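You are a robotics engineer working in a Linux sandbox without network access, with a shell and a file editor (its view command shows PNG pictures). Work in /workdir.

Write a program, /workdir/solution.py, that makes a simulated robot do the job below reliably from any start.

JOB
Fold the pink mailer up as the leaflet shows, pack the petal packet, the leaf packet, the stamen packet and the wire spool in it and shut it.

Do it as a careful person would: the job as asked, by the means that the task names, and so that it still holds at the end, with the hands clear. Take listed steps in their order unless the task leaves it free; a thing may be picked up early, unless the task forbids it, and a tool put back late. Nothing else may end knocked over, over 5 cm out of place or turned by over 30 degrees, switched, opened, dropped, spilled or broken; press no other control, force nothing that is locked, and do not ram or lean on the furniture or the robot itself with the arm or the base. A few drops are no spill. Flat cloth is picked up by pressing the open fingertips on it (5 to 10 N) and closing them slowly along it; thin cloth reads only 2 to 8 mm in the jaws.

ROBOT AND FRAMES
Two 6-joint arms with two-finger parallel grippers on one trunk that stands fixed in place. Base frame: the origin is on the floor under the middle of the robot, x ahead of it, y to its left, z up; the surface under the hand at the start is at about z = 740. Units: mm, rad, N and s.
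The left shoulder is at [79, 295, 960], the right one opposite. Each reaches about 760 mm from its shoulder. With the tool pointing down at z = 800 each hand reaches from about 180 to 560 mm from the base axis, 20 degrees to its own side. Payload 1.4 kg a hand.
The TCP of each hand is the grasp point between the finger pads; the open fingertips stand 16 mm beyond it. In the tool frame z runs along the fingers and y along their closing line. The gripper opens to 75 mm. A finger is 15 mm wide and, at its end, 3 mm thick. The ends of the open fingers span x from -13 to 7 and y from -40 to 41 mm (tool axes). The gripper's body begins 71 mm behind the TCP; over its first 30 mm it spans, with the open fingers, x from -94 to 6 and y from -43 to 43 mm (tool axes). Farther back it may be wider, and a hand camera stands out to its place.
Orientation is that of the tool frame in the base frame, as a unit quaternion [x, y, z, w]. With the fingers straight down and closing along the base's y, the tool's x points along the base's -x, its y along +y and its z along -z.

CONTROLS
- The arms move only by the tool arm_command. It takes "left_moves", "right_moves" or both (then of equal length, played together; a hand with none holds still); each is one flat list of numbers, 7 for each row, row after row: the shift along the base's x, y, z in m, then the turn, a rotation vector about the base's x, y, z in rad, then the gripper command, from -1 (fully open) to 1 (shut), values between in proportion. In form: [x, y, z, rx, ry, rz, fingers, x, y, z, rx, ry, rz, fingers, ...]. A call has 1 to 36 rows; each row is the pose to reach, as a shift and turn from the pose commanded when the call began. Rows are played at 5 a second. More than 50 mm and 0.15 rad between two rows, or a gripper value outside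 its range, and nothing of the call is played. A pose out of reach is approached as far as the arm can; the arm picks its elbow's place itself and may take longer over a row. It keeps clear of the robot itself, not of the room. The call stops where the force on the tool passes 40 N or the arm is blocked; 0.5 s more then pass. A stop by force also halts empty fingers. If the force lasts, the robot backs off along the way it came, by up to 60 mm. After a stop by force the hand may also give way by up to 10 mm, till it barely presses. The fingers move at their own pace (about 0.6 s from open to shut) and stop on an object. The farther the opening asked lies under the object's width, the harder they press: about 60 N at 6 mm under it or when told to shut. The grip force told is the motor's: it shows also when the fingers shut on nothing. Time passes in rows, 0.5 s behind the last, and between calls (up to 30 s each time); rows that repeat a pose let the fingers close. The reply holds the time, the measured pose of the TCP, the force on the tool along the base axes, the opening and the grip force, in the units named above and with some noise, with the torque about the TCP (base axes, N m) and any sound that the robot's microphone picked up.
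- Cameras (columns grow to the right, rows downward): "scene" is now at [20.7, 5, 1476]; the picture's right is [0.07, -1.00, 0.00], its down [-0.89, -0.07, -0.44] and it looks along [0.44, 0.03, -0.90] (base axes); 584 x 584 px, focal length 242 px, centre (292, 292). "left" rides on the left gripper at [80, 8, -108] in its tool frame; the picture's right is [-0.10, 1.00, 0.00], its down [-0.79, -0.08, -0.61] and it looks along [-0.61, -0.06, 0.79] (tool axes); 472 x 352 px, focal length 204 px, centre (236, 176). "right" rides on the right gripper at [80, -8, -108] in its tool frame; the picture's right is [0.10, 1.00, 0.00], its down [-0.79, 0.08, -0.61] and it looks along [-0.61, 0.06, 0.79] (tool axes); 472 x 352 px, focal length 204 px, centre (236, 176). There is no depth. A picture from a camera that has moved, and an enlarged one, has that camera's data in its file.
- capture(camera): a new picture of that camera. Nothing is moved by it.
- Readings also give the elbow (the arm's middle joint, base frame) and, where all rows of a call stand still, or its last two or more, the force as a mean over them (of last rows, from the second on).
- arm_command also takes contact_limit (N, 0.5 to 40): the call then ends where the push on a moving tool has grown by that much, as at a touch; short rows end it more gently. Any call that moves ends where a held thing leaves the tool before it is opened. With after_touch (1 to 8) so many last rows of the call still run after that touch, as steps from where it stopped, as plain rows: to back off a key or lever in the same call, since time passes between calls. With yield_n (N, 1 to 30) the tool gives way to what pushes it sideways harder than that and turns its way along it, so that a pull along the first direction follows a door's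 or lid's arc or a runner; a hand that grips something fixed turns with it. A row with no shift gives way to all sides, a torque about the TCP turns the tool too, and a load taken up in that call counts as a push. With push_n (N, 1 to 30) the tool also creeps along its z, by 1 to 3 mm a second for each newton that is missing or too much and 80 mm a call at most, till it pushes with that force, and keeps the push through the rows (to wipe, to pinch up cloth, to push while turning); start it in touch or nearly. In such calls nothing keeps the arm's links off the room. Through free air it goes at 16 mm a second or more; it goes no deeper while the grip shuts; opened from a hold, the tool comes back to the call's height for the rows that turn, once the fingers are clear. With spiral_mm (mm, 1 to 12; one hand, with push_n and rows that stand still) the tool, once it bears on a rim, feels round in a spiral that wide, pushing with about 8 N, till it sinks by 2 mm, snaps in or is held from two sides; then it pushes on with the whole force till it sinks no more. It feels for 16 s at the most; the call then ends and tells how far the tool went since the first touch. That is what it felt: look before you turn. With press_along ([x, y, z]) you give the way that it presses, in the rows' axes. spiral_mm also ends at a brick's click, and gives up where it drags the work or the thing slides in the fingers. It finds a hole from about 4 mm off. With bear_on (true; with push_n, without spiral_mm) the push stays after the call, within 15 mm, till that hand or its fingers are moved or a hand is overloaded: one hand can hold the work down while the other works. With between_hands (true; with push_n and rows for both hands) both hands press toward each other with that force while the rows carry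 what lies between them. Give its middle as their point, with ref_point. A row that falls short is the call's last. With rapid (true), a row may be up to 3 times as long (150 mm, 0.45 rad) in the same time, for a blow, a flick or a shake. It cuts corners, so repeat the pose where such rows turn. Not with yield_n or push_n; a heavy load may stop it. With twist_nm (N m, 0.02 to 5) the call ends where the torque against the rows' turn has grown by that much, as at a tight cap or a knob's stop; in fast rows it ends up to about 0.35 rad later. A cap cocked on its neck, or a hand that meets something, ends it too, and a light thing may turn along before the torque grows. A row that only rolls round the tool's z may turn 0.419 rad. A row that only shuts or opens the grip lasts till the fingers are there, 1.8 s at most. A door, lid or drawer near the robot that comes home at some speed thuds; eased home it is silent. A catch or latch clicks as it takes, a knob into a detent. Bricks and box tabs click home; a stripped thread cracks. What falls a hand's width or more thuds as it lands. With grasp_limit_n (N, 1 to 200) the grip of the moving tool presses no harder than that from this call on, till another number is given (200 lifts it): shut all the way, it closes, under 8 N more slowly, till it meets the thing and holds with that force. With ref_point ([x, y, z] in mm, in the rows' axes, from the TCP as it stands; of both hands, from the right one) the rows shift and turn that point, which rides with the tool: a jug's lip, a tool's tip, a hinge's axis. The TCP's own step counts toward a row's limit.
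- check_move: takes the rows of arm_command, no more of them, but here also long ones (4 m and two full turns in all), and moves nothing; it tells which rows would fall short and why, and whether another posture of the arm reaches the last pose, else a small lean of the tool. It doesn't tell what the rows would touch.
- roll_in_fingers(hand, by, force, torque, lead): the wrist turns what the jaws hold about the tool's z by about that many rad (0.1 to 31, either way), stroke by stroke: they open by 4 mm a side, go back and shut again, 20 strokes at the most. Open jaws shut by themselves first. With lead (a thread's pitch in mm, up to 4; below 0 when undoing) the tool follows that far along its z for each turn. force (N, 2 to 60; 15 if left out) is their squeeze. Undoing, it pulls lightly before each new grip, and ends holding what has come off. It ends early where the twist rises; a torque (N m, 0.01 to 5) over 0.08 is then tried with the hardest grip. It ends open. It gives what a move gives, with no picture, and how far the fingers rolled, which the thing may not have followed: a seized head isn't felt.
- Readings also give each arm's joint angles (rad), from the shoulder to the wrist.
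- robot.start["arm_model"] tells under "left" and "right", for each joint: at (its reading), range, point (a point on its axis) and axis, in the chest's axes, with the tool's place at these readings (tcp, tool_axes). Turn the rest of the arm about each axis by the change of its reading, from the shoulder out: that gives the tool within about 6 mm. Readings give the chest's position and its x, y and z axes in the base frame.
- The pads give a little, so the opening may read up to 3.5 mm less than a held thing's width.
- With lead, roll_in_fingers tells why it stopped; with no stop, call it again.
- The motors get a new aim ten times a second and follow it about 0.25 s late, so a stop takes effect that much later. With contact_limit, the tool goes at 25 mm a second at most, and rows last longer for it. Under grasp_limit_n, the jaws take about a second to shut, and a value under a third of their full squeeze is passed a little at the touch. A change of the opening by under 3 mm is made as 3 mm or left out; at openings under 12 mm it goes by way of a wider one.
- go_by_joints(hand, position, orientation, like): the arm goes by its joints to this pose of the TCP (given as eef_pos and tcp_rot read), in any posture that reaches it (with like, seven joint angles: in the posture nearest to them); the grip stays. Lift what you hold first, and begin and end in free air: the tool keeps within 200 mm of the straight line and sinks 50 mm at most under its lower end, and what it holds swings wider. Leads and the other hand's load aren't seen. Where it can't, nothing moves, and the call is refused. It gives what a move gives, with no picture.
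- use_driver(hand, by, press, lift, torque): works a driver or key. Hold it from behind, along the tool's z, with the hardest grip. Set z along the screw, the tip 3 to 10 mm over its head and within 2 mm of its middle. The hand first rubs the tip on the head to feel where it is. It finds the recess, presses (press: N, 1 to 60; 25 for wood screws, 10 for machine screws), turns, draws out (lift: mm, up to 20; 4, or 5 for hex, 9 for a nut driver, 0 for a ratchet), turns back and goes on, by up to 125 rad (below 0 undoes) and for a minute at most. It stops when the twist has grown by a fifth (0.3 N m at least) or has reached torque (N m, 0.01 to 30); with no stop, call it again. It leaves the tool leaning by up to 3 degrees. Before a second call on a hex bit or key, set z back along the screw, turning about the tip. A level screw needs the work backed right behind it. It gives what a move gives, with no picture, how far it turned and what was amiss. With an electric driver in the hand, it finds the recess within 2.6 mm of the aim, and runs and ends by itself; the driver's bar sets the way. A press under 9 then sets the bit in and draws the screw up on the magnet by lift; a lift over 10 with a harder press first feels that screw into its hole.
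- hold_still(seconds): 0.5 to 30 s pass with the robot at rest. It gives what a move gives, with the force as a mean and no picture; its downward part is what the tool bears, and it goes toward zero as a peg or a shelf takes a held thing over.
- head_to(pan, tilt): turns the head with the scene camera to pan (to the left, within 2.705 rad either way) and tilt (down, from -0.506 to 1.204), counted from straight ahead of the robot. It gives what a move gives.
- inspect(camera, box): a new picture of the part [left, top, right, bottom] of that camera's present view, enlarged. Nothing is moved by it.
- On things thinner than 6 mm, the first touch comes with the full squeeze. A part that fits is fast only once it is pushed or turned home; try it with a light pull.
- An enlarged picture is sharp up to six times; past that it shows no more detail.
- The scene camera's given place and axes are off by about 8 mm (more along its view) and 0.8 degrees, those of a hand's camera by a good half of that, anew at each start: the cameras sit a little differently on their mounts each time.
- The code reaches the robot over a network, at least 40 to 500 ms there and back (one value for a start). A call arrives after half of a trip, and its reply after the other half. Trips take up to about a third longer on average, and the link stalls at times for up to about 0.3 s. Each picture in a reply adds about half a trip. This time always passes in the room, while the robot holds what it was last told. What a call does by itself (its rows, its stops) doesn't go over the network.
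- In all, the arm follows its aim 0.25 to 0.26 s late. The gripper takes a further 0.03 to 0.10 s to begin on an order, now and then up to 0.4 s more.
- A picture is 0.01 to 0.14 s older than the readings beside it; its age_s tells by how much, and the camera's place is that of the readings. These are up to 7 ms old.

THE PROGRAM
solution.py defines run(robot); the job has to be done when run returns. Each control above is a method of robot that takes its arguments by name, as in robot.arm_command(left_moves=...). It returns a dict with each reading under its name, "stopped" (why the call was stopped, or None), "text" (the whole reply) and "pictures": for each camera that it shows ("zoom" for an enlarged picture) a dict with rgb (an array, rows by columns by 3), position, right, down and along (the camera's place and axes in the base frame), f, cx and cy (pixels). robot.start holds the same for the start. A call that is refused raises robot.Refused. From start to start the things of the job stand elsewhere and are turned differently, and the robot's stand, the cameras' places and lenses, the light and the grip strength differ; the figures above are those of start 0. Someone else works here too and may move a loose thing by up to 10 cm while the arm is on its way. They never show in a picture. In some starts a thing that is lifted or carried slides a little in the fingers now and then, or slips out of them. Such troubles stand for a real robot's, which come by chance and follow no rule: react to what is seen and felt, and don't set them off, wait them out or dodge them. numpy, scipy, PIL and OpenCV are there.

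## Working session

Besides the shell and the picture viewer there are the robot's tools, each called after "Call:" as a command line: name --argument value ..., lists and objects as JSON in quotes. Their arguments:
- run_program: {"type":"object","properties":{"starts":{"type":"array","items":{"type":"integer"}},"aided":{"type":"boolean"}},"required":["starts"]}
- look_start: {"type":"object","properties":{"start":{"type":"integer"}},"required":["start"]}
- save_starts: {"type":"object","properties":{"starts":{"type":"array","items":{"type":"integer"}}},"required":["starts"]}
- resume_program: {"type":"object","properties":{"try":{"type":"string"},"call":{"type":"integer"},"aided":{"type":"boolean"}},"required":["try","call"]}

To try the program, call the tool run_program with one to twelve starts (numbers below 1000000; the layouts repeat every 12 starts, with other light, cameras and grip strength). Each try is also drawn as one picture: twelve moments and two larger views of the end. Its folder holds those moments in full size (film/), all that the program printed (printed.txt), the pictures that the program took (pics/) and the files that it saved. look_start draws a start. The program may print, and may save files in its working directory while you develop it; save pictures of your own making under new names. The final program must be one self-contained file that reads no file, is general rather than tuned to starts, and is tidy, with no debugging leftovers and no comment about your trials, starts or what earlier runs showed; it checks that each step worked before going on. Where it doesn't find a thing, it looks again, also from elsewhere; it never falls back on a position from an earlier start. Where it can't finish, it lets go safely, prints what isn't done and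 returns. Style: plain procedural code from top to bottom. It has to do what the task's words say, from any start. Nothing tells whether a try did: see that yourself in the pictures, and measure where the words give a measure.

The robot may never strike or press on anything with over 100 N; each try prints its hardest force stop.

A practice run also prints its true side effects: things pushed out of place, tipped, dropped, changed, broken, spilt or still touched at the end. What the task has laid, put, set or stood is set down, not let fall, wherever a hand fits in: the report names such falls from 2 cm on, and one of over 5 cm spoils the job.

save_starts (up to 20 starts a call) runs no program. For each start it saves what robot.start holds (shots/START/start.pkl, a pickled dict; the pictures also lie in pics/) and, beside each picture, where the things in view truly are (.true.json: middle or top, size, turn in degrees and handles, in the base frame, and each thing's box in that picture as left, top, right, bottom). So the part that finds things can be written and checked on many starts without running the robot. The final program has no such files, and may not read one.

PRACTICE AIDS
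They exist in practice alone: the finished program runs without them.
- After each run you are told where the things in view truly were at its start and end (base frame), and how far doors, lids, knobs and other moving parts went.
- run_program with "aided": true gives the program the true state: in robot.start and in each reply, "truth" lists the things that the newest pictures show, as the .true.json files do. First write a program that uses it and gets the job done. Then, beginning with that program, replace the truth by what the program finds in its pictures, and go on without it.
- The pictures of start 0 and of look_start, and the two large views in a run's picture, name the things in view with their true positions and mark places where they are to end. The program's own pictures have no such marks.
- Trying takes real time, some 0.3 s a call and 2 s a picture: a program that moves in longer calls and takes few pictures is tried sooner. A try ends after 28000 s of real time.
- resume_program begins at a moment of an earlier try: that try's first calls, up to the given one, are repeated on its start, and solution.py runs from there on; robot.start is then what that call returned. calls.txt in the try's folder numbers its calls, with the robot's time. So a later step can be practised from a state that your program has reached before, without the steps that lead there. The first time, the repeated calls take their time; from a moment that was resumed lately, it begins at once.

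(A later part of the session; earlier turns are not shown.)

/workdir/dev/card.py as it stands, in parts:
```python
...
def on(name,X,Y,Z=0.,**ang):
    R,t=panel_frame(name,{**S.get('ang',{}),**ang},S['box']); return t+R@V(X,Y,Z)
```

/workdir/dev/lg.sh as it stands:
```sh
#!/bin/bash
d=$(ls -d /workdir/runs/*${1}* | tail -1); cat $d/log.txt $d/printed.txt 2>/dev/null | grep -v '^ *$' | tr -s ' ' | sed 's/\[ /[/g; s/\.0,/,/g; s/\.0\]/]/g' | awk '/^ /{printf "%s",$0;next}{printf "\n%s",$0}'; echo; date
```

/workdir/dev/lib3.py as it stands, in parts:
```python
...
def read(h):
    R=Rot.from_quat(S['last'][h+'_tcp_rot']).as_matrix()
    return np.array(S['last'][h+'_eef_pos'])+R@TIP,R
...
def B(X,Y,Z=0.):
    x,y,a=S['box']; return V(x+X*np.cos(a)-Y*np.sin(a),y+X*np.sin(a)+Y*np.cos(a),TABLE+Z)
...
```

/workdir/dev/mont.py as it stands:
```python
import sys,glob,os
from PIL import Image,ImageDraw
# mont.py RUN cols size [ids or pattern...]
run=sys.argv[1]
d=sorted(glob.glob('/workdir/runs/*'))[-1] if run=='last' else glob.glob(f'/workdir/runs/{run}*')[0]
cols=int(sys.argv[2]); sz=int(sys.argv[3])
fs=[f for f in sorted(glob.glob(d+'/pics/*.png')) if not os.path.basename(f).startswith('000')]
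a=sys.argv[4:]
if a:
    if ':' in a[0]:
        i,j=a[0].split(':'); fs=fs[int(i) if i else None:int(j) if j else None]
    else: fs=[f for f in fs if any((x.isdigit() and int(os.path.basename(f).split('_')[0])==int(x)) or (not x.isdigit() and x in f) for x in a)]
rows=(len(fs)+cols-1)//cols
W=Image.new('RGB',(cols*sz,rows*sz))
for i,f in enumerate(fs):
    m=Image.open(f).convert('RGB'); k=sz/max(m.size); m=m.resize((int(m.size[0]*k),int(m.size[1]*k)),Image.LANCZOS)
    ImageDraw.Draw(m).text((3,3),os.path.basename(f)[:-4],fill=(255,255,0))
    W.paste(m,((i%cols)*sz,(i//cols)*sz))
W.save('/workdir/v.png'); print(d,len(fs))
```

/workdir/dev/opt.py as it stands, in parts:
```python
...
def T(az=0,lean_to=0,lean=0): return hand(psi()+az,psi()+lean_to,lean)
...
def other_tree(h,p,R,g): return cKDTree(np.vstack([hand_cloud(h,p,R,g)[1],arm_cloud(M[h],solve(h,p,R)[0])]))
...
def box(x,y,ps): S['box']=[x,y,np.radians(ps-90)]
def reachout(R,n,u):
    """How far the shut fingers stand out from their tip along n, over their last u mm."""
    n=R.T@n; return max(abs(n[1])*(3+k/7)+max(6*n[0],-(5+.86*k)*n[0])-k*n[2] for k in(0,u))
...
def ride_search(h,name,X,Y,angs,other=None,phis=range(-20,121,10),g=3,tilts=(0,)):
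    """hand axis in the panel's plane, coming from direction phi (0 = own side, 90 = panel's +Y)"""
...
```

Call:
resume_program --try "034_start0" --call 235 --aided true

```text
start 0: the program crashed; ended at 725 s after 43 calls; force stops 0; side effects: none; picture: runs/036_start0/film.png
truly, at the start (base frame, mm): pink mailer middle [365.0, 81.0, 741.0], turned -89.0 degrees; petal packet middle [385.0, 404.0, 749.0], turned -99.0 degrees; pink mailer inside top [369.0, 81.0, 743.0], turned -89.0 degrees; leaf packet middle [489.0, 312.0, 748.0], turned 140.0 degrees; stamen packet middle [276.0, -341.0, 748.0], turned 123.0 degrees; wire spool middle [445.0, -329.0, 748.0], turned -89.0 degrees; pink mailer left outer wall middle [362.0, 211.0, 741.0], turned to -0.0 degrees (shut 90.0, open 0.0); pink mailer left wall top middle [361.0, 246.0, 741.0], turned to 0.0 degrees (shut 90.0, open 0.0); pink mailer left front ear middle [276.0, 199.0, 741.0], turned to -0.0 degrees (shut 90.0, open 0.0); pink mailer left inner wall middle [361.0, 280.0, 741.0], turned to 0.0 degrees (shut 90.0, open 0.0); pink mailer left back ear middle [449.0, 203.0, 741.0], turned to 0.0 degrees (shut 90.0, open 0.0); pink mailer right front ear middle [282.0, -41.0, 741.0], turned to -0.0 degrees (shut 90.0, open 0.0); pink mailer front wall middle [278.0, 79.0, 741.0], turned to 0.0 degrees (shut 90.0, open 0.0); pink mailer right wall top middle [369.0, -84.0, 741.0], turned to 0.0 degrees (shut 90.0, open 0.0); pink mailer right outer wall middle [368.0, -49.0, 741.0], turned to -0.0 degrees (shut 90.0, open 0.0); pink mailer right inner wall middle [370.0, -118.0, 741.0], turned to 0.0 degrees (shut 90.0, open 0.0)
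truly, at the end (base frame, mm): pink mailer middle [321.0, -10.0, 741.0], turned -87.0 degrees; petal packet middle [385.0, 404.0, 749.0], turned -99.0 degrees; pink mailer inside top [325.0, -10.0, 743.0], turned -87.0 degrees; leaf packet middle [491.0, 266.0, 748.0], turned 141.0 degrees; stamen packet middle [276.0, -341.0, 748.0], turned 123.0 degrees; pink mailer tuck flap middle [363.0, -8.0, 941.0], turned to 15.4 degrees (shut 90.0, open 0.0); pink mailer back wall middle [377.0, -7.0, 773.0], turned to 90.9 degrees (shut 90.0, open 0.0); pink mailer lid middle [374.0, -7.0, 859.0], turned to 1.7 degrees (shut 90.0, open 0.0); pink mailer left lid wing middle [351.0, 94.0, 859.0], turned to 50.9 degrees (shut 90.0, open 0.0); pink mailer left wall top middle [316.0, 85.0, 805.0], turned to 81.4 degrees (shut 90.0, open 0.0); pink mailer left inner wall middle [316.0, 82.0, 775.0], turned to 97.9 degrees (shut 90.0, open 0.0); pink mailer left outer wall middle [316.0, 89.0, 773.0], turned to 89.6 degrees (shut 90.0, open 0.0); pink mailer left front ear middle [284.0, 84.0, 772.0], turned to 89.5 degrees (shut 90.0, open 0.0); pink mailer front wall middle [264.0, -13.0, 773.0], turned to 89.5 degrees (shut 90.0, open 0.0); pink mailer right wall top middle [326.0, -105.0, 805.0], turned to 79.6 degrees (shut 90.0, open 0.0); pink mailer right inner wall middle [325.0, -101.0, 775.0], turned to 99.6 degrees (shut 90.0, open 0.0)
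truly, parts that move: pink mailer left outer wall turns from 90 (shut) to 0 (open) degrees: -0 at the start, -0 to 89.6 on the way, 89.6 at the end; pink mailer left wall top turns from 90 (shut) to 0 (open) degrees: 0 at the start, 0 to 81.4 on the way, 81.4 at the end; pink mailer left front ear turns from 90 (shut) to 0 (open) degrees: -0 at the start, -0 to 89.5 on the way, 89.5 at the end; pink mailer left inner wall turns from 90 (shut) to 0 (open) degrees: 0 at the start, 0 to 97.9 on the way, 97.9 at the end; pink mailer left back ear turns from 90 (shut) to 0 (open) degrees: 0 at the start, 0 to 0 on the way, 0 at the end; pink mailer right front ear turns from 90 (shut) to 0 (open) degrees: -0 at the start, -0 to 89.5 on the way, 89.5 at the end; pink mailer front wall turns from 90 (shut) to 0 (open) degrees: 0 at the start, 0 to 89.5 on the way, 89.5 at the end; pink mailer right wall top turns from 90 (shut) to 0 (open) degrees: 0 at the start, 0 to 79.7 on the way, 79.6 at the end
Traceback (most recent call last):
  File "solution.py", line 468, in run
    tuck_in(); rest(); look('in',mm=350); press_lid(); rest(); look('shut',mm=350)
    ~~~~~~~^^
  File "solution.py", line 451, in tuck_in
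    move({L:[W(stop,by=D(-130,5,30),swing=1,v=30),W(stop,by=D(0,10,0),v=20),stop],Rt:[W(w,by=-R[:,2]*50,swing=1,v=30),W(w,v=20)]}); st('ready',L,Rt)
    ~~~~^^^^^^^^^^^^^^^^^^^^^^^^^^^^^^^^^^^^^^^^^^^^^^^^^^^^^^^^^^^^^^^^^^^^^^^^^^^^^^^^^^^^^^^^^^^^^^^^^^^^^^^^^^^^^^^^^^^^^^^^^^
  File "solution.py", line 136, in move
    return play({h:expand(h,w if isinstance(w,list) else [w],speed) for h,w in ways.items()},**kw)
  File "solution.py", line 133, in play
    raise Stop(r.get('stopped'))
<run_path>.Stop: None
```

```bash
cd /workdir; dev/lg.sh; python3 dev/mont.py last 5 300 -14:
```

```text
ready l at [-70.6 60.5 129.7] err [1.4 -1.6 1.8] rot0 F [-0.6 0. 0.2] W2 op 60.3 wingL=-4 lid=-1 topL=81 tuck=-1 innerL=98 outerL=90 back=89 front=89 wingR=5 topR=80 [([402, -2, 741], -91, 0)]
grip l at [-69.7 61.2 129.8] err [2.3 -0.8 2. ] rot0 F [-1.3 -0.5 0.4] W3 op 2.2 wingL=-1 lid=-1 tuck=-1 [([402, -2, 743], -90, 1)]
behind r at [42.2 78.4 219.7] err [2.2 -0.7 1. ] rot0 F [-0.2 -0.2 -0. ] W6 op 0.3
behind l at [-70.7 52.3 129.1] err [1.3 -2. 1.3] rot1 F [0.3 1.2 -0.2] W4 op 2.2 tuck=-1 lid=2 [([401, -2, 742], -91, 0)]
30 r at [44.9 38.3 208.6] err [4.9 6.7 -3.8] rot1 F [-0.7 -3.6 -1.2] W8 op 0.1
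30 l at [-70.9 52.3 128.4] err [1.1 -1.9 0.6] rot0 F [-1.6 1.9 0. ] W2 op 2.2 wingL=1 tuck=15 lid=4 [([400, -3, 742], -92, 0)]
75 r at [44.3 28.4 200.5] err [4.3 18.2 13.8] rot4 F [-2.3 -1.6 -7.9] W8 op 0.1
75 l at [-70.9 50.9 128.1] err [1.1 -3.4 0.3] rot1 F [-1. 0.5 0.3] W2 op 2.2 tuck=26 lid=5 [([400, -2, 741], -92, 0)]
116 r at [37.5 42.5 174.1] err [-2.5 31.1 16. ] rot7 F [-0.6 -1. -5.2] W7 op 0.0
116 l at [-68. 48. 128.3] err [4. -6.3 0.5] rot2 F [-1.3 -2. 0.7] W2 op 2.2 tuck=32 lid=6 innerR=100 [([400, -3, 741], -92, 0)]
off l at [-147.9 58.9 180.6] err [1.9 1.8 -1.7] rot0 F [-1.5 -1.5 0.9] W3 op 50.4 tuck=16 lid=1 outerR=90 [([400, -6, 741], -91, 0)] LOOK tuck call 12 t=0 tuck=16 
ready l at [-119.5 59.7 115.2] err [0.5 -0.3 -3.7] rot1 F [-0.7 -0.3 0.9] W6 op 50.4
ready r at [120.2 57.5 116.9] err [0.3 -0.2 -2.1] rot1 F [0.3 -0.1 0.7] W3 op 49.8 lid=1 tuck=16 
grip l at [-119.4 60. 115.3] err [0.6 -0. -3.7] rot1 F [-0.8 -0.4 0.9] W5 op 2.4
grip r at [120.1 57.5 116.6] err [0.2 -0.2 -2.5] rot1 F [0.6 -0.6 0.7] W1 op 2.4 lid=-2 tuck=16 [([401, -6, 743], -91, 2)]
bent l at [-78.5 25.8 119.8] err [4.2 0. 0.9] rot2 F [-0.9 -0.8 0.5] W3 op 2.4
bent r at [113.2 34. 116.9] err [5. 0.7 -2. ] rot1 F [-1.8 1. -1. ] W4 op 2.4 wingL=95 wingR=52 lid=0 tuck=16 [([404, -13, 746], -91, 0)]
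bent l at [-111. 35.4 117.3] err [-3.8 2.9 -1.7] rot1 F [1.7 1.4 -0.8] W3 op 2.4
bent r at [78.4 24.2 117.1] err [-4.3 -1.5 -1.9] rot1 F [0.7 0.7 0.1] W4 op 2.4 wingL=55 wingR=94 lid=0 tuck=16 [([405, 0, 744], -93, 0)]
off l at [-130.2 -2.1 138.4] err [-0.1 1. 4. ] rot1 F [1.9 2.9 -2.5] W4 op 36.4
off r at [130.6 -1.9 137.6] err [0.5 1.2 3.3] rot1 F [-2.2 3.1 -2.7] W4 op 36.4 wingR=53 wingL=50 lid=-1 tuck=16 [([403, -17, 741], -88, 0)] LOOK creased call 20 t=0 tuck=16 
behind l at [-125. 43.4 140.1] err [0.5 -1.8 -0.8] rot1 F [0.2 1.1 0.1] W2 op 0.0
behind r at [124.4 42.9 136.7] err [-1. -2.3 -4.2] rot1 F [1. -0.2 1.2] W5 op 0.0 lid=-1 tuck=16 
(2, 75) l at [-96.7 22.2 142.6] err [5.3 -4.2 1.6] rot1 F [0.1 0.3 0.5] W4 op 0.0
(2, 75) r at [96.6 21.9 139.5] err [-5.4 -4.4 -1.5] rot1 F [0.4 0. 1.2] W5 op 0.0 lid=1 tuck=16 [([375, -18, 741], -86, 0)]
(5, 100) l at [-80.6 19.8 143.3] err [6.7 0.9 4.3] rot1 F [-0.1 0.1 0.4] W4 op 0.0
(5, 100) r at [81.3 20.3 140.5] err [-6.1 1.4 1.5] rot1 F [-0.3 0.2 0.2] W6 op 0.0 lid=1 tuck=16 [([365, -10, 741], -86, 0)]
(32, 100) l at [-82.5 -9.8 118.3] err [5.1 0.8 5.5] rot2 F [0.7 0.1 -0.1] W5 op 0.0
(32, 100) r at [81.4 -10. 117.9] err [-6.2 0.6 5.1] rot2 F [-0.3 0.1 -0.2] W4 op 0.0 lid=2 tuck=15 [([337, -11, 741], -87, 0)]
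(55, 100) l at [-82.1 -23. 87.9] err [5.6 1. 6.1] rot2 F [0.5 0. 0.1] W2 op 0.0
(55, 100) r at [79.8 -23. 89.6] err [-7.9 1. 7.8] rot2 F [0.2 0.1 -0.3] W1 op 0.0 lid=2 back=91 [([322, -10, 741], -88, 0)]
off l at [-157.9 -21.8 112.2] err [-0.1 2.3 0.4] rot0 F [0.5 -0.2 -0.6] W3 op 0.0
off r at [158.1 -22.7 113.9] err [0.4 1.3 2.1] rot0 F [-0.4 0. -0.5] W1 op 0.0 frontearR=90 lid=2 [([321, -10, 741], -87, 0)] LOOK wings call 28 t=0 tuck=15 lid=2 
NOTE 722.6 ['left hand out of reach, approached as far as the arm can: row 16 (row 16: the arm would meet the other arm; short by 13.0 mm and 0.0 rad)', 'right hand out of reach, approached as far as the arm can: row 16 (row 16: the arm would meet the other arm; short by 11.0 mm and 0.052 rad)']
<run_path>.Stop: None
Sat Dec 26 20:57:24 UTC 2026
/workdir/runs/036_start0 11
```

```bash
cd /workdir/dev
cat > t5.py <<'E'
exec(open('opt.py').read())
from multiprocessing import Pool
base=dict(front=89,back=88,lid=0,wingR=0,wingL=-4,**{k+e:v for e in'LR' for k,v in dict(frontear=90,backear=90,outer=90,top=80,inner=100).items()})
def touch(name,X,Y,a,clear=0):
    def f(R):
        p=on(name,X,Y,0,**a); n=on(name,X,Y,-1,**a)-p
        return p+n*(1.5+clear+reachout(R,-n,20))
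    return f
def f(a):
  x,y,ps,l0,l1=a
  box(x,y,ps)
  oth=other_tree('right',B(55,-56,25),T(90,-90,35),2)
  angs=[dict(base,tuck=t,lid=l0+(l1-l0)*t/112) for t in(0,40,80,112)]
  return max(ride_search('left','tuck',62,260,angs,oth,phis=(20,28,36,45,60,75,90))[0],ride_search('left','tuck',45,260,angs,oth,phis=(60,75,90,105))[0]),a
if __name__=='__main__' and len(__import__('sys').argv)>1:
  A=[(x,y,ps,l0,l1) for x,y in((400,0),(410,-50),(450,-20),(420,40)) for ps in(-20,-10,0,15,30) for l0,l1 in((10,-20),(20,-28))]
  with Pool(2) as p: r=p.map(f,A)
  for e in sorted(r,reverse=True)[:12]: print(e)
E
time python3 t5.py 1
```

```text
((37, -1, 36, 'a50 c42 t50 j36 p50 h50'), (450, -20, -20, 20, -28))
((34, -1, 28, 'a50 c34 t50 j34 p50 h50'), (410, -50, -20, 20, -28))
((30, 1, 60, 'a50 c46 t50 j30 p50 h31'), (420, 40, -20, 20, -28))
((30, -1, 28, 'a50 c34 t50 j29 p50 h50'), (450, -20, -10, 20, -28))
((27, 1, 45, 'a50 c27 t50 j37 p50 h50'), (400, 0, -20, 20, -28))
((27, 1, 45, 'a50 c27 t50 j28 p50 h50'), (420, 40, -10, 20, -28))
((24, -1, 20, 'a50 c24 t50 j23 p50 h50'), (410, -50, -10, 20, -28))
((23, 1, 45, 'a50 c27 t50 j22 p50 h50'), (400, 0, -10, 20, -28))
((20, -1, 20, 'a50 c24 t50 j19 p50 h50'), (450, -20, 0, 20, -28))
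((18, -1, 60, 'a50 c50 t50 j33 p50 h17'), (410, -50, 30, 20, -28))
((18, -1, 60, 'a50 c50 t50 j29 p50 h17'), (450, -20, 30, 20, -28))
((18, -1, 60, 'a50 c50 t50 j21 p50 h17'), (450, -20, 15, 20, -28))
real	0m23.672s
user	0m41.283s
sys	0m0.116s
```

```bash
cd /workdir; ls dev; wc -l dev/*.py
```

```text
a2.py
a3.py
a4.py
a5.py
a6.py
a7.py
a8.py
a9.py
cal.pkl
cal_const.py
card.py
devlib.py
dry.py
e1.py
e10.py
e11.py
e12.py
e13.py
e14.py
e15.py
e16.py
e17.py
e18.py
e19.py
e2.py
e20.py
e21.py
e3.py
e4.py
e5.py
e6.py
e7.py
e8.py
e9.py
geo.py
kin.py
lg.sh
lib0.py
lib1.py
lib2.py
lib3.py
mk.sh
mont.py
o1.txt
o2.txt
opt.py
plot.py
steps.py
t1.py
t2.py
t3.py
t4.py
t5.py
t6.py
vis0.py
    20 dev/a2.py
    15 dev/a3.py
    17 dev/a4.py
    10 dev/a5.py
    16 dev/a6.py
    12 dev/a7.py
    31 dev/a8.py
    39 dev/a9.py
     2 dev/cal_const.py
    19 dev/card.py
    40 dev/devlib.py
    49 dev/dry.py
    21 dev/e1.py
    29 dev/e10.py
    10 dev/e11.py
    25 dev/e12.py
     4 dev/e13.py
     5 dev/e14.py
     4 dev/e15.py
     6 dev/e16.py
     4 dev/e17.py
    11 dev/e18.py
     4 dev/e19.py
    21 dev/e2.py
     4 dev/e20.py
     5 dev/e21.py
    21 dev/e3.py
    14 dev/e4.py
    29 dev/e5.py
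    18 dev/e6.py
    14 dev/e7.py
    19 dev/e8.py
     7 dev/e9.py
    77 dev/geo.py
    27 dev/kin.py
    64 dev/lib0.py
   125 dev/lib1.py
   166 dev/lib2.py
   167 dev/lib3.py
    19 dev/mont.py
    65 dev/opt.py
    17 dev/plot.py
   235 dev/steps.py
    15 dev/t1.py
    13 dev/t2.py
    12 dev/t3.py
    15 dev/t4.py
    18 dev/t5.py
     7 dev/t6.py
    55 dev/vis0.py
  1642 total
```

```bash
cd /workdir/dev; cat lib3.py
```

```text
import numpy as np, cv2
from scipy.spatial.transform import Rotation as Rot
np.set_printoptions(precision=1, suppress=True, linewidth=200)
TABLE=740.0
TIP=np.array([0,0,16.0]); UP=np.array([0,0,1.0])
HANDS=('left','right'); SIDE={'left':1,'right':-1}; OTHER={'left':'right','right':'left'}
KP=np.array([80,80,80,10,10,10.])
BAND=np.array([5.5,20,14.5,12,12,11.5])/1000
BIAS=np.array([0,-2,-2,0,0,0])/1000
FLEX=0.125/KP; BACK=-0.0017
J6=[0,1,3,4,5,6]
S={}; W=dict
LOG=open('log.txt','w') if __name__!='__main__' else None
class Stop(Exception): pass
def log(*a): print(*a,file=LOG,flush=True)
def V(*a): return np.array(a,float)
def unit(v): v=np.asarray(v,float); return v/np.linalg.norm(v)
def wrap(a,period=360): return (a+period/2)%period-period/2
def rodr(a,t):
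    K=np.array([[0,-a[2],a[1]],[a[2],0,-a[0]],[-a[1],a[0],0]]); return np.eye(3)+np.sin(t)*K+(1-np.cos(t))*K@K
def rot(axis,deg): return rodr(unit(axis),np.radians(deg))
def rvec(R): return Rot.from_matrix(R).as_rotvec()
def cs(deg): return V(np.cos(np.radians(deg)),np.sin(np.radians(deg)),0)
def frame(z,y):
    z=unit(z); y=np.asarray(y,float); y=unit(y-z*(y@z)); return np.column_stack([np.cross(y,z),y,z])
def hand(az=0,lean_to=0,lean=0):
    return rot(cs(lean_to+90),lean)@rot(UP,az)@np.diag([-1.,1,-1])
def arm_model(start,h):
    m=start['arm_model'][h]
    return dict(at=np.array(m['at'])[J6],rng=np.clip(np.array(m['range'])[J6]+[.06,-.06],[[-9],[-9],[.3],[-9],[-9],[-9]],9),pt=np.array(m['point'])[J6]+[0,0,960.],
                ax=np.array([unit(m['axis'][j]) for j in J6]),tcp=np.array(m['tcp'])+[0,0,960.],R=Rot.from_matrix(np.array(m['tool_axes']).T).as_matrix())
def fk(m,q,jac=False):
    R=np.eye(3); t=np.zeros(3); ax=[]; pt=[]
    for j in range(6):
        ax.append(R@m['ax'][j]); pt.append(R@m['pt'][j]+t)
        Rj=rodr(m['ax'][j],q[j]-m['at'][j])
        t=t+R@(m['pt'][j]-Rj@m['pt'][j]); R=R@Rj
    Rt=R@m['R']; p=R@m['tcp']+t+Rt@TIP
    if not jac: return p,Rt
    ax=np.array(ax); pt=np.array(pt)
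    return p,Rt,np.vstack([np.cross(ax,p-pt).T,ax.T]),pt
def ik(m,p,R,q):
    """Joint angles for a tip pose; at a joint limit the hand's lean gives way before its place does."""
    q=np.array(q,float); w=V(1,1,1,40,40,40); lo,hi=m['rng'].T
    for _ in range(80):
        pp,RR,J,_=fk(m,q,True)
        e=np.r_[p-pp,rvec(R@RR.T)]*w; J=J*w[:,None]; pull=J.T@e
        J=J*~(((q<=lo)&(pull<0))|((q>=hi)&(pull>0)))
        d=np.linalg.solve(J.T@J+(1+e@e/20)*np.eye(6),J.T@e)
        if np.abs(d).max()<2e-5: break
        q=np.clip(q+d*min(1,0.3/np.abs(d).max()),lo,hi)
    return q,np.linalg.norm(e[:3]),np.degrees(np.linalg.norm(e[3:])/40)
def solve(h,p,R):
    m=S[h]['t']; tries=[]
    for roll in(0,-1.5,1.5):
        tries.append(ik(m,p,R,V(m['at'][0],.3,1.6,1.0,1.57,roll)))
        if tries[-1][1]+tries[-1][2]<.2: break
    return min(tries,key=lambda t:t[1]+t[2])
def grav(m,q):
    p,R,J,pt=fk(m,q,True); ax=J[3:].T
    com=np.array([(pt[1]+pt[2])/2,(pt[2]+pt[3])/2,(pt[3]+pt[4])/2,(pt[4]+pt[5])/2,pt[5]+R@[0,0,45]]); w=np.array([1.4,1.0,.45,.4,.75])*9.81/1000
    arm=np.array([(w[max(j-1,0):,None]*(com[max(j-1,0):]-pt[j])).sum(0) for j in range(6)])
    return ax[:,1]*arm[:,0]-ax[:,0]*arm[:,1]
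def true_model(m,x):
    x=np.array(x); Rb=Rot.from_rotvec(x[15:18]).as_matrix(); o=m['pt'][0]
    return dict(at=m['at']-x[:6],rng=m['rng'],pt=(m['pt']-o)@Rb.T+o+x[12:15],ax=m['ax']@Rb.T,tcp=Rb@(m['tcp']-o)+o+x[12:15],R=Rb@m['R'])
def read(h):
    R=Rot.from_quat(S['last'][h+'_tcp_rot']).as_matrix()
    return np.array(S['last'][h+'_eef_pos'])+R@TIP,R
def joints(h): return np.array(S['last'][h+'_joint angles'])[J6]
def link_angles(h):
    a=S[h]; q=joints(h); return q+FLEX*grav(a['m'],q)+BACK*a['s']
def where(h): return fk(S[h]['t'],link_angles(h))
def set_cal(h,x):
    a=S[h]; a['t']=true_model(a['m'],x); a['x']=np.array(x); a['qd']=link_angles(h); a['p'],a['R']=where(h)
def init(robot,model=None):
    S['robot']=robot; S['last']=robot.start
    for h in HANDS:
        S[h]=dict(m=arm_model(model or robot.start,h),qc=joints(h),cmd=read(h),g=robot.start[h+'_opening'],F=V(0,0,0),at=V(0,0,0),s=np.zeros(6),off=np.zeros(6))
        set_cal(h,np.zeros(18))
def expand(h,way,speed):
    a=S[h]; out=[]; p0,R0,g0,F0,q,at=a['p'],a['R'],a['g'],a['F'],a['qd'],a['at']
    for w in way:
        p,R,g,F=np.asarray(w.get('p',p0),float)+w.get('by',0),w.get('R',R0),w.get('g',g0),np.asarray(w.get('F',F0),float)
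        at=np.asarray(w.get('at',at),float); rv=rvec(R@R0.T); sp=w.get('v',speed); q0=q
        turn=np.linalg.norm(rv)
        if w.get('swing'): q1=solve(h,p,R)[0]; turn=max(turn,np.abs(q1-q0).max()); a['off']=np.zeros(6)
        n=w.get('n') or int(max(1,np.ceil(np.linalg.norm(p-p0)/sp),np.ceil(turn/min(0.13,sp*0.008))))
        ts=list(np.arange(1,n+1)/n)
        if w is way[-1] and 'n' not in w and np.linalg.norm(p-p0)/n+200*turn/n>8: ts[-1:]=1-V(.4,.12,0)/n
        for t in ts:
            k=t*n; pk,Rk=p0+(p-p0)*t,Rot.from_rotvec(rv*t).as_matrix()@R0
            if w.get('swing') and t<1: q=q0+(q1-q0)*t; Rk=fk(a['t'],q)[1]
            q,e,er=ik(a['t'],pk,Rk,q)
            if e>2 or er>4 and (t==1 or not w.get('swing')): log('UNREACHABLE',h,pk,round(e),round(er),q*10); assert e<25
            out.append(dict(qd=q,p=pk,R=Rk,g=g,at=at,F=F0+(F-F0)*k/n))
        p0,R0,g0,F0=p,R,g,F
    return out
def compensate(h,rows):
    a=S[h]; q=a['qd']; s=a['s'].copy(); m=a['m']
    for r in rows:
        s=np.clip(s+(r['qd']-q)/0.0015,-1,1); q=r['qd']
        J=fk(m,q,True)[2]
        r['s']=s; r['qc']=np.clip(q+a['off']-FLEX*grav(m,q)+s*(BAND-BACK)+BIAS+J.T@np.r_[r['F'],np.cross(r['R']@r['at'],r['F'])]/1000*(1/KP+FLEX),m['rng'][:,0]-0.05,m['rng'][:,1]+0.05)
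def tcp(c): return c[0]-c[1]@TIP
def play(rows,**kw):
    n=max(len(v) for v in rows.values())
    for h in rows: rows[h]+=[dict(rows[h][-1]) for _ in range(n-len(rows[h]))]; compensate(h,rows[h])
    fine={h:[] for h in rows}
    for i in range(n):
        prev={h:(fine[h][-1] if fine[h] else S[h]) for h in rows}; k=1
        for h in rows:
            c=rows[h][i]['cmd']=fk(S[h]['m'],rows[h][i]['qc'])
            k=max(k,np.linalg.norm(tcp(c)-tcp(prev[h]['cmd']))/46,np.linalg.norm(rvec(c[1]@prev[h]['cmd'][1].T))/0.14)
        k=int(np.ceil(k))
        for h in rows:
            for j in range(1,k):
                qc=prev[h]['qc']+(rows[h][i]['qc']-prev[h]['qc'])*j/k
                fine[h].append(dict(rows[h][i],qc=qc,cmd=fk(S[h]['m'],qc)))
            fine[h].append(rows[h][i])
    for i in range(0,len(fine[h]),36):
        args={}
        for h in rows:
            c0=S[h]['cmd']
            args[h+'_moves']=[float(x) for r in fine[h][i:i+36] for x in [*(tcp(r['cmd'])-tcp(c0))/1000,*rvec(r['cmd'][1]@c0[1].T),np.clip(1-2*r['g']/75,-1,1)]]
        if 'dry' in S: S['dry']({h:fine[h][i:i+36] for h in rows})
        r=S['last']=S['robot'].arm_command(**args,**kw); S['calls']=S.get('calls',0)+1
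        for h in rows: S[h].update(fine[h][i:i+36][-1])
        extra=[l for l in r['text'].splitlines() if not l.startswith(('time_s','left_','right_','chest','head pan','left joints','right joints','stops so far'))]
        if extra: log('NOTE',r['time_s'],extra)
        if r.get('stopped') or any('short' in l or 'reach' in l for l in extra):
            for h in HANDS: sync(h)
            raise Stop(r.get('stopped'))
    return r
def move(ways,speed=30,**kw):
    return play({h:expand(h,w if isinstance(w,list) else [w],speed) for h,w in ways.items()},**kw)
def settle(*hands,tol=1.0):
    for _ in range(3):
        todo=[h for h in hands if np.linalg.norm(where(h)[0]-fk(S[h]['t'],S[h]['qd'])[0])>tol]
        if 'dbg' in S: log('   settle',[where(h)[0]-S[h]['p'] for h in hands])
        if not todo: return
        for h in todo:
            a=S[h]; e=a['qd']-link_angles(h); big=np.abs(e)>0.0012
            a['off']=a['off']+np.clip(e,-.015,.015)*(big&(e*a['s']>0)); a['s']=np.where(big,np.sign(e),a['s'])
        move({h:W(n=1) for h in todo})
def force(h):
    a=S[h]; q=joints(h); J=fk(a['m'],q,True)[2][:3]/1000
    w=1/(KP*BAND)
    return np.linalg.lstsq(J.T*w[:,None],(a['qc']-a['off']-BIAS-a['s']*BAND-q)*KP*w,rcond=None)[0]
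def proj(c,P):
    d=np.asarray(P,float)-c['position']; z=d@c['along']
    return np.stack([c['cx']+c['f']*(d@c['right'])/z,c['cy']+c['f']*(d@c['down'])/z],-1)
def B(X,Y,Z=0.):
    x,y,a=S['box']; return V(x+X*np.cos(a)-Y*np.sin(a),y+X*np.sin(a)+Y*np.cos(a),TABLE+Z)
def D(X,Y,Z=0.): return B(X,Y,Z)-B(0,0,0)
def unB(p): return V(*[(p-B(0,0))@D(*e) for e in np.eye(3)])
def psi(): return wrap(np.degrees(S['box'][2])+90)
def H(h,az=0,lean_to=0,lean=0):
    """hand() in the mailer's frame, written for the left hand and mirrored for the right."""
    return hand(psi()+SIDE[h]*az,psi()+SIDE[h]*lean_to,lean)
def P(h,out,Y,Z=0.):
    """A point of the mailer's frame, `out` mm toward this hand's own side."""
    return B(-SIDE[h]*out,Y,Z)
def sync(h):
    a=S[h]; p,R=read(h)
    r=S['last']=S['robot'].go_by_joints(hand=h,position=[float(v) for v in p-R@TIP],orientation=Rot.from_matrix(R).as_quat().tolist(),like=S['last'][h+'_joint angles'])
    a['cmd']=(p,R); a['qc']=ik(a['m'],p,R,joints(h))[0]; a['s']=np.zeros(6); a['off']=np.zeros(6); a['F']=V(0,0,0); set_cal(h,a['x'])
```

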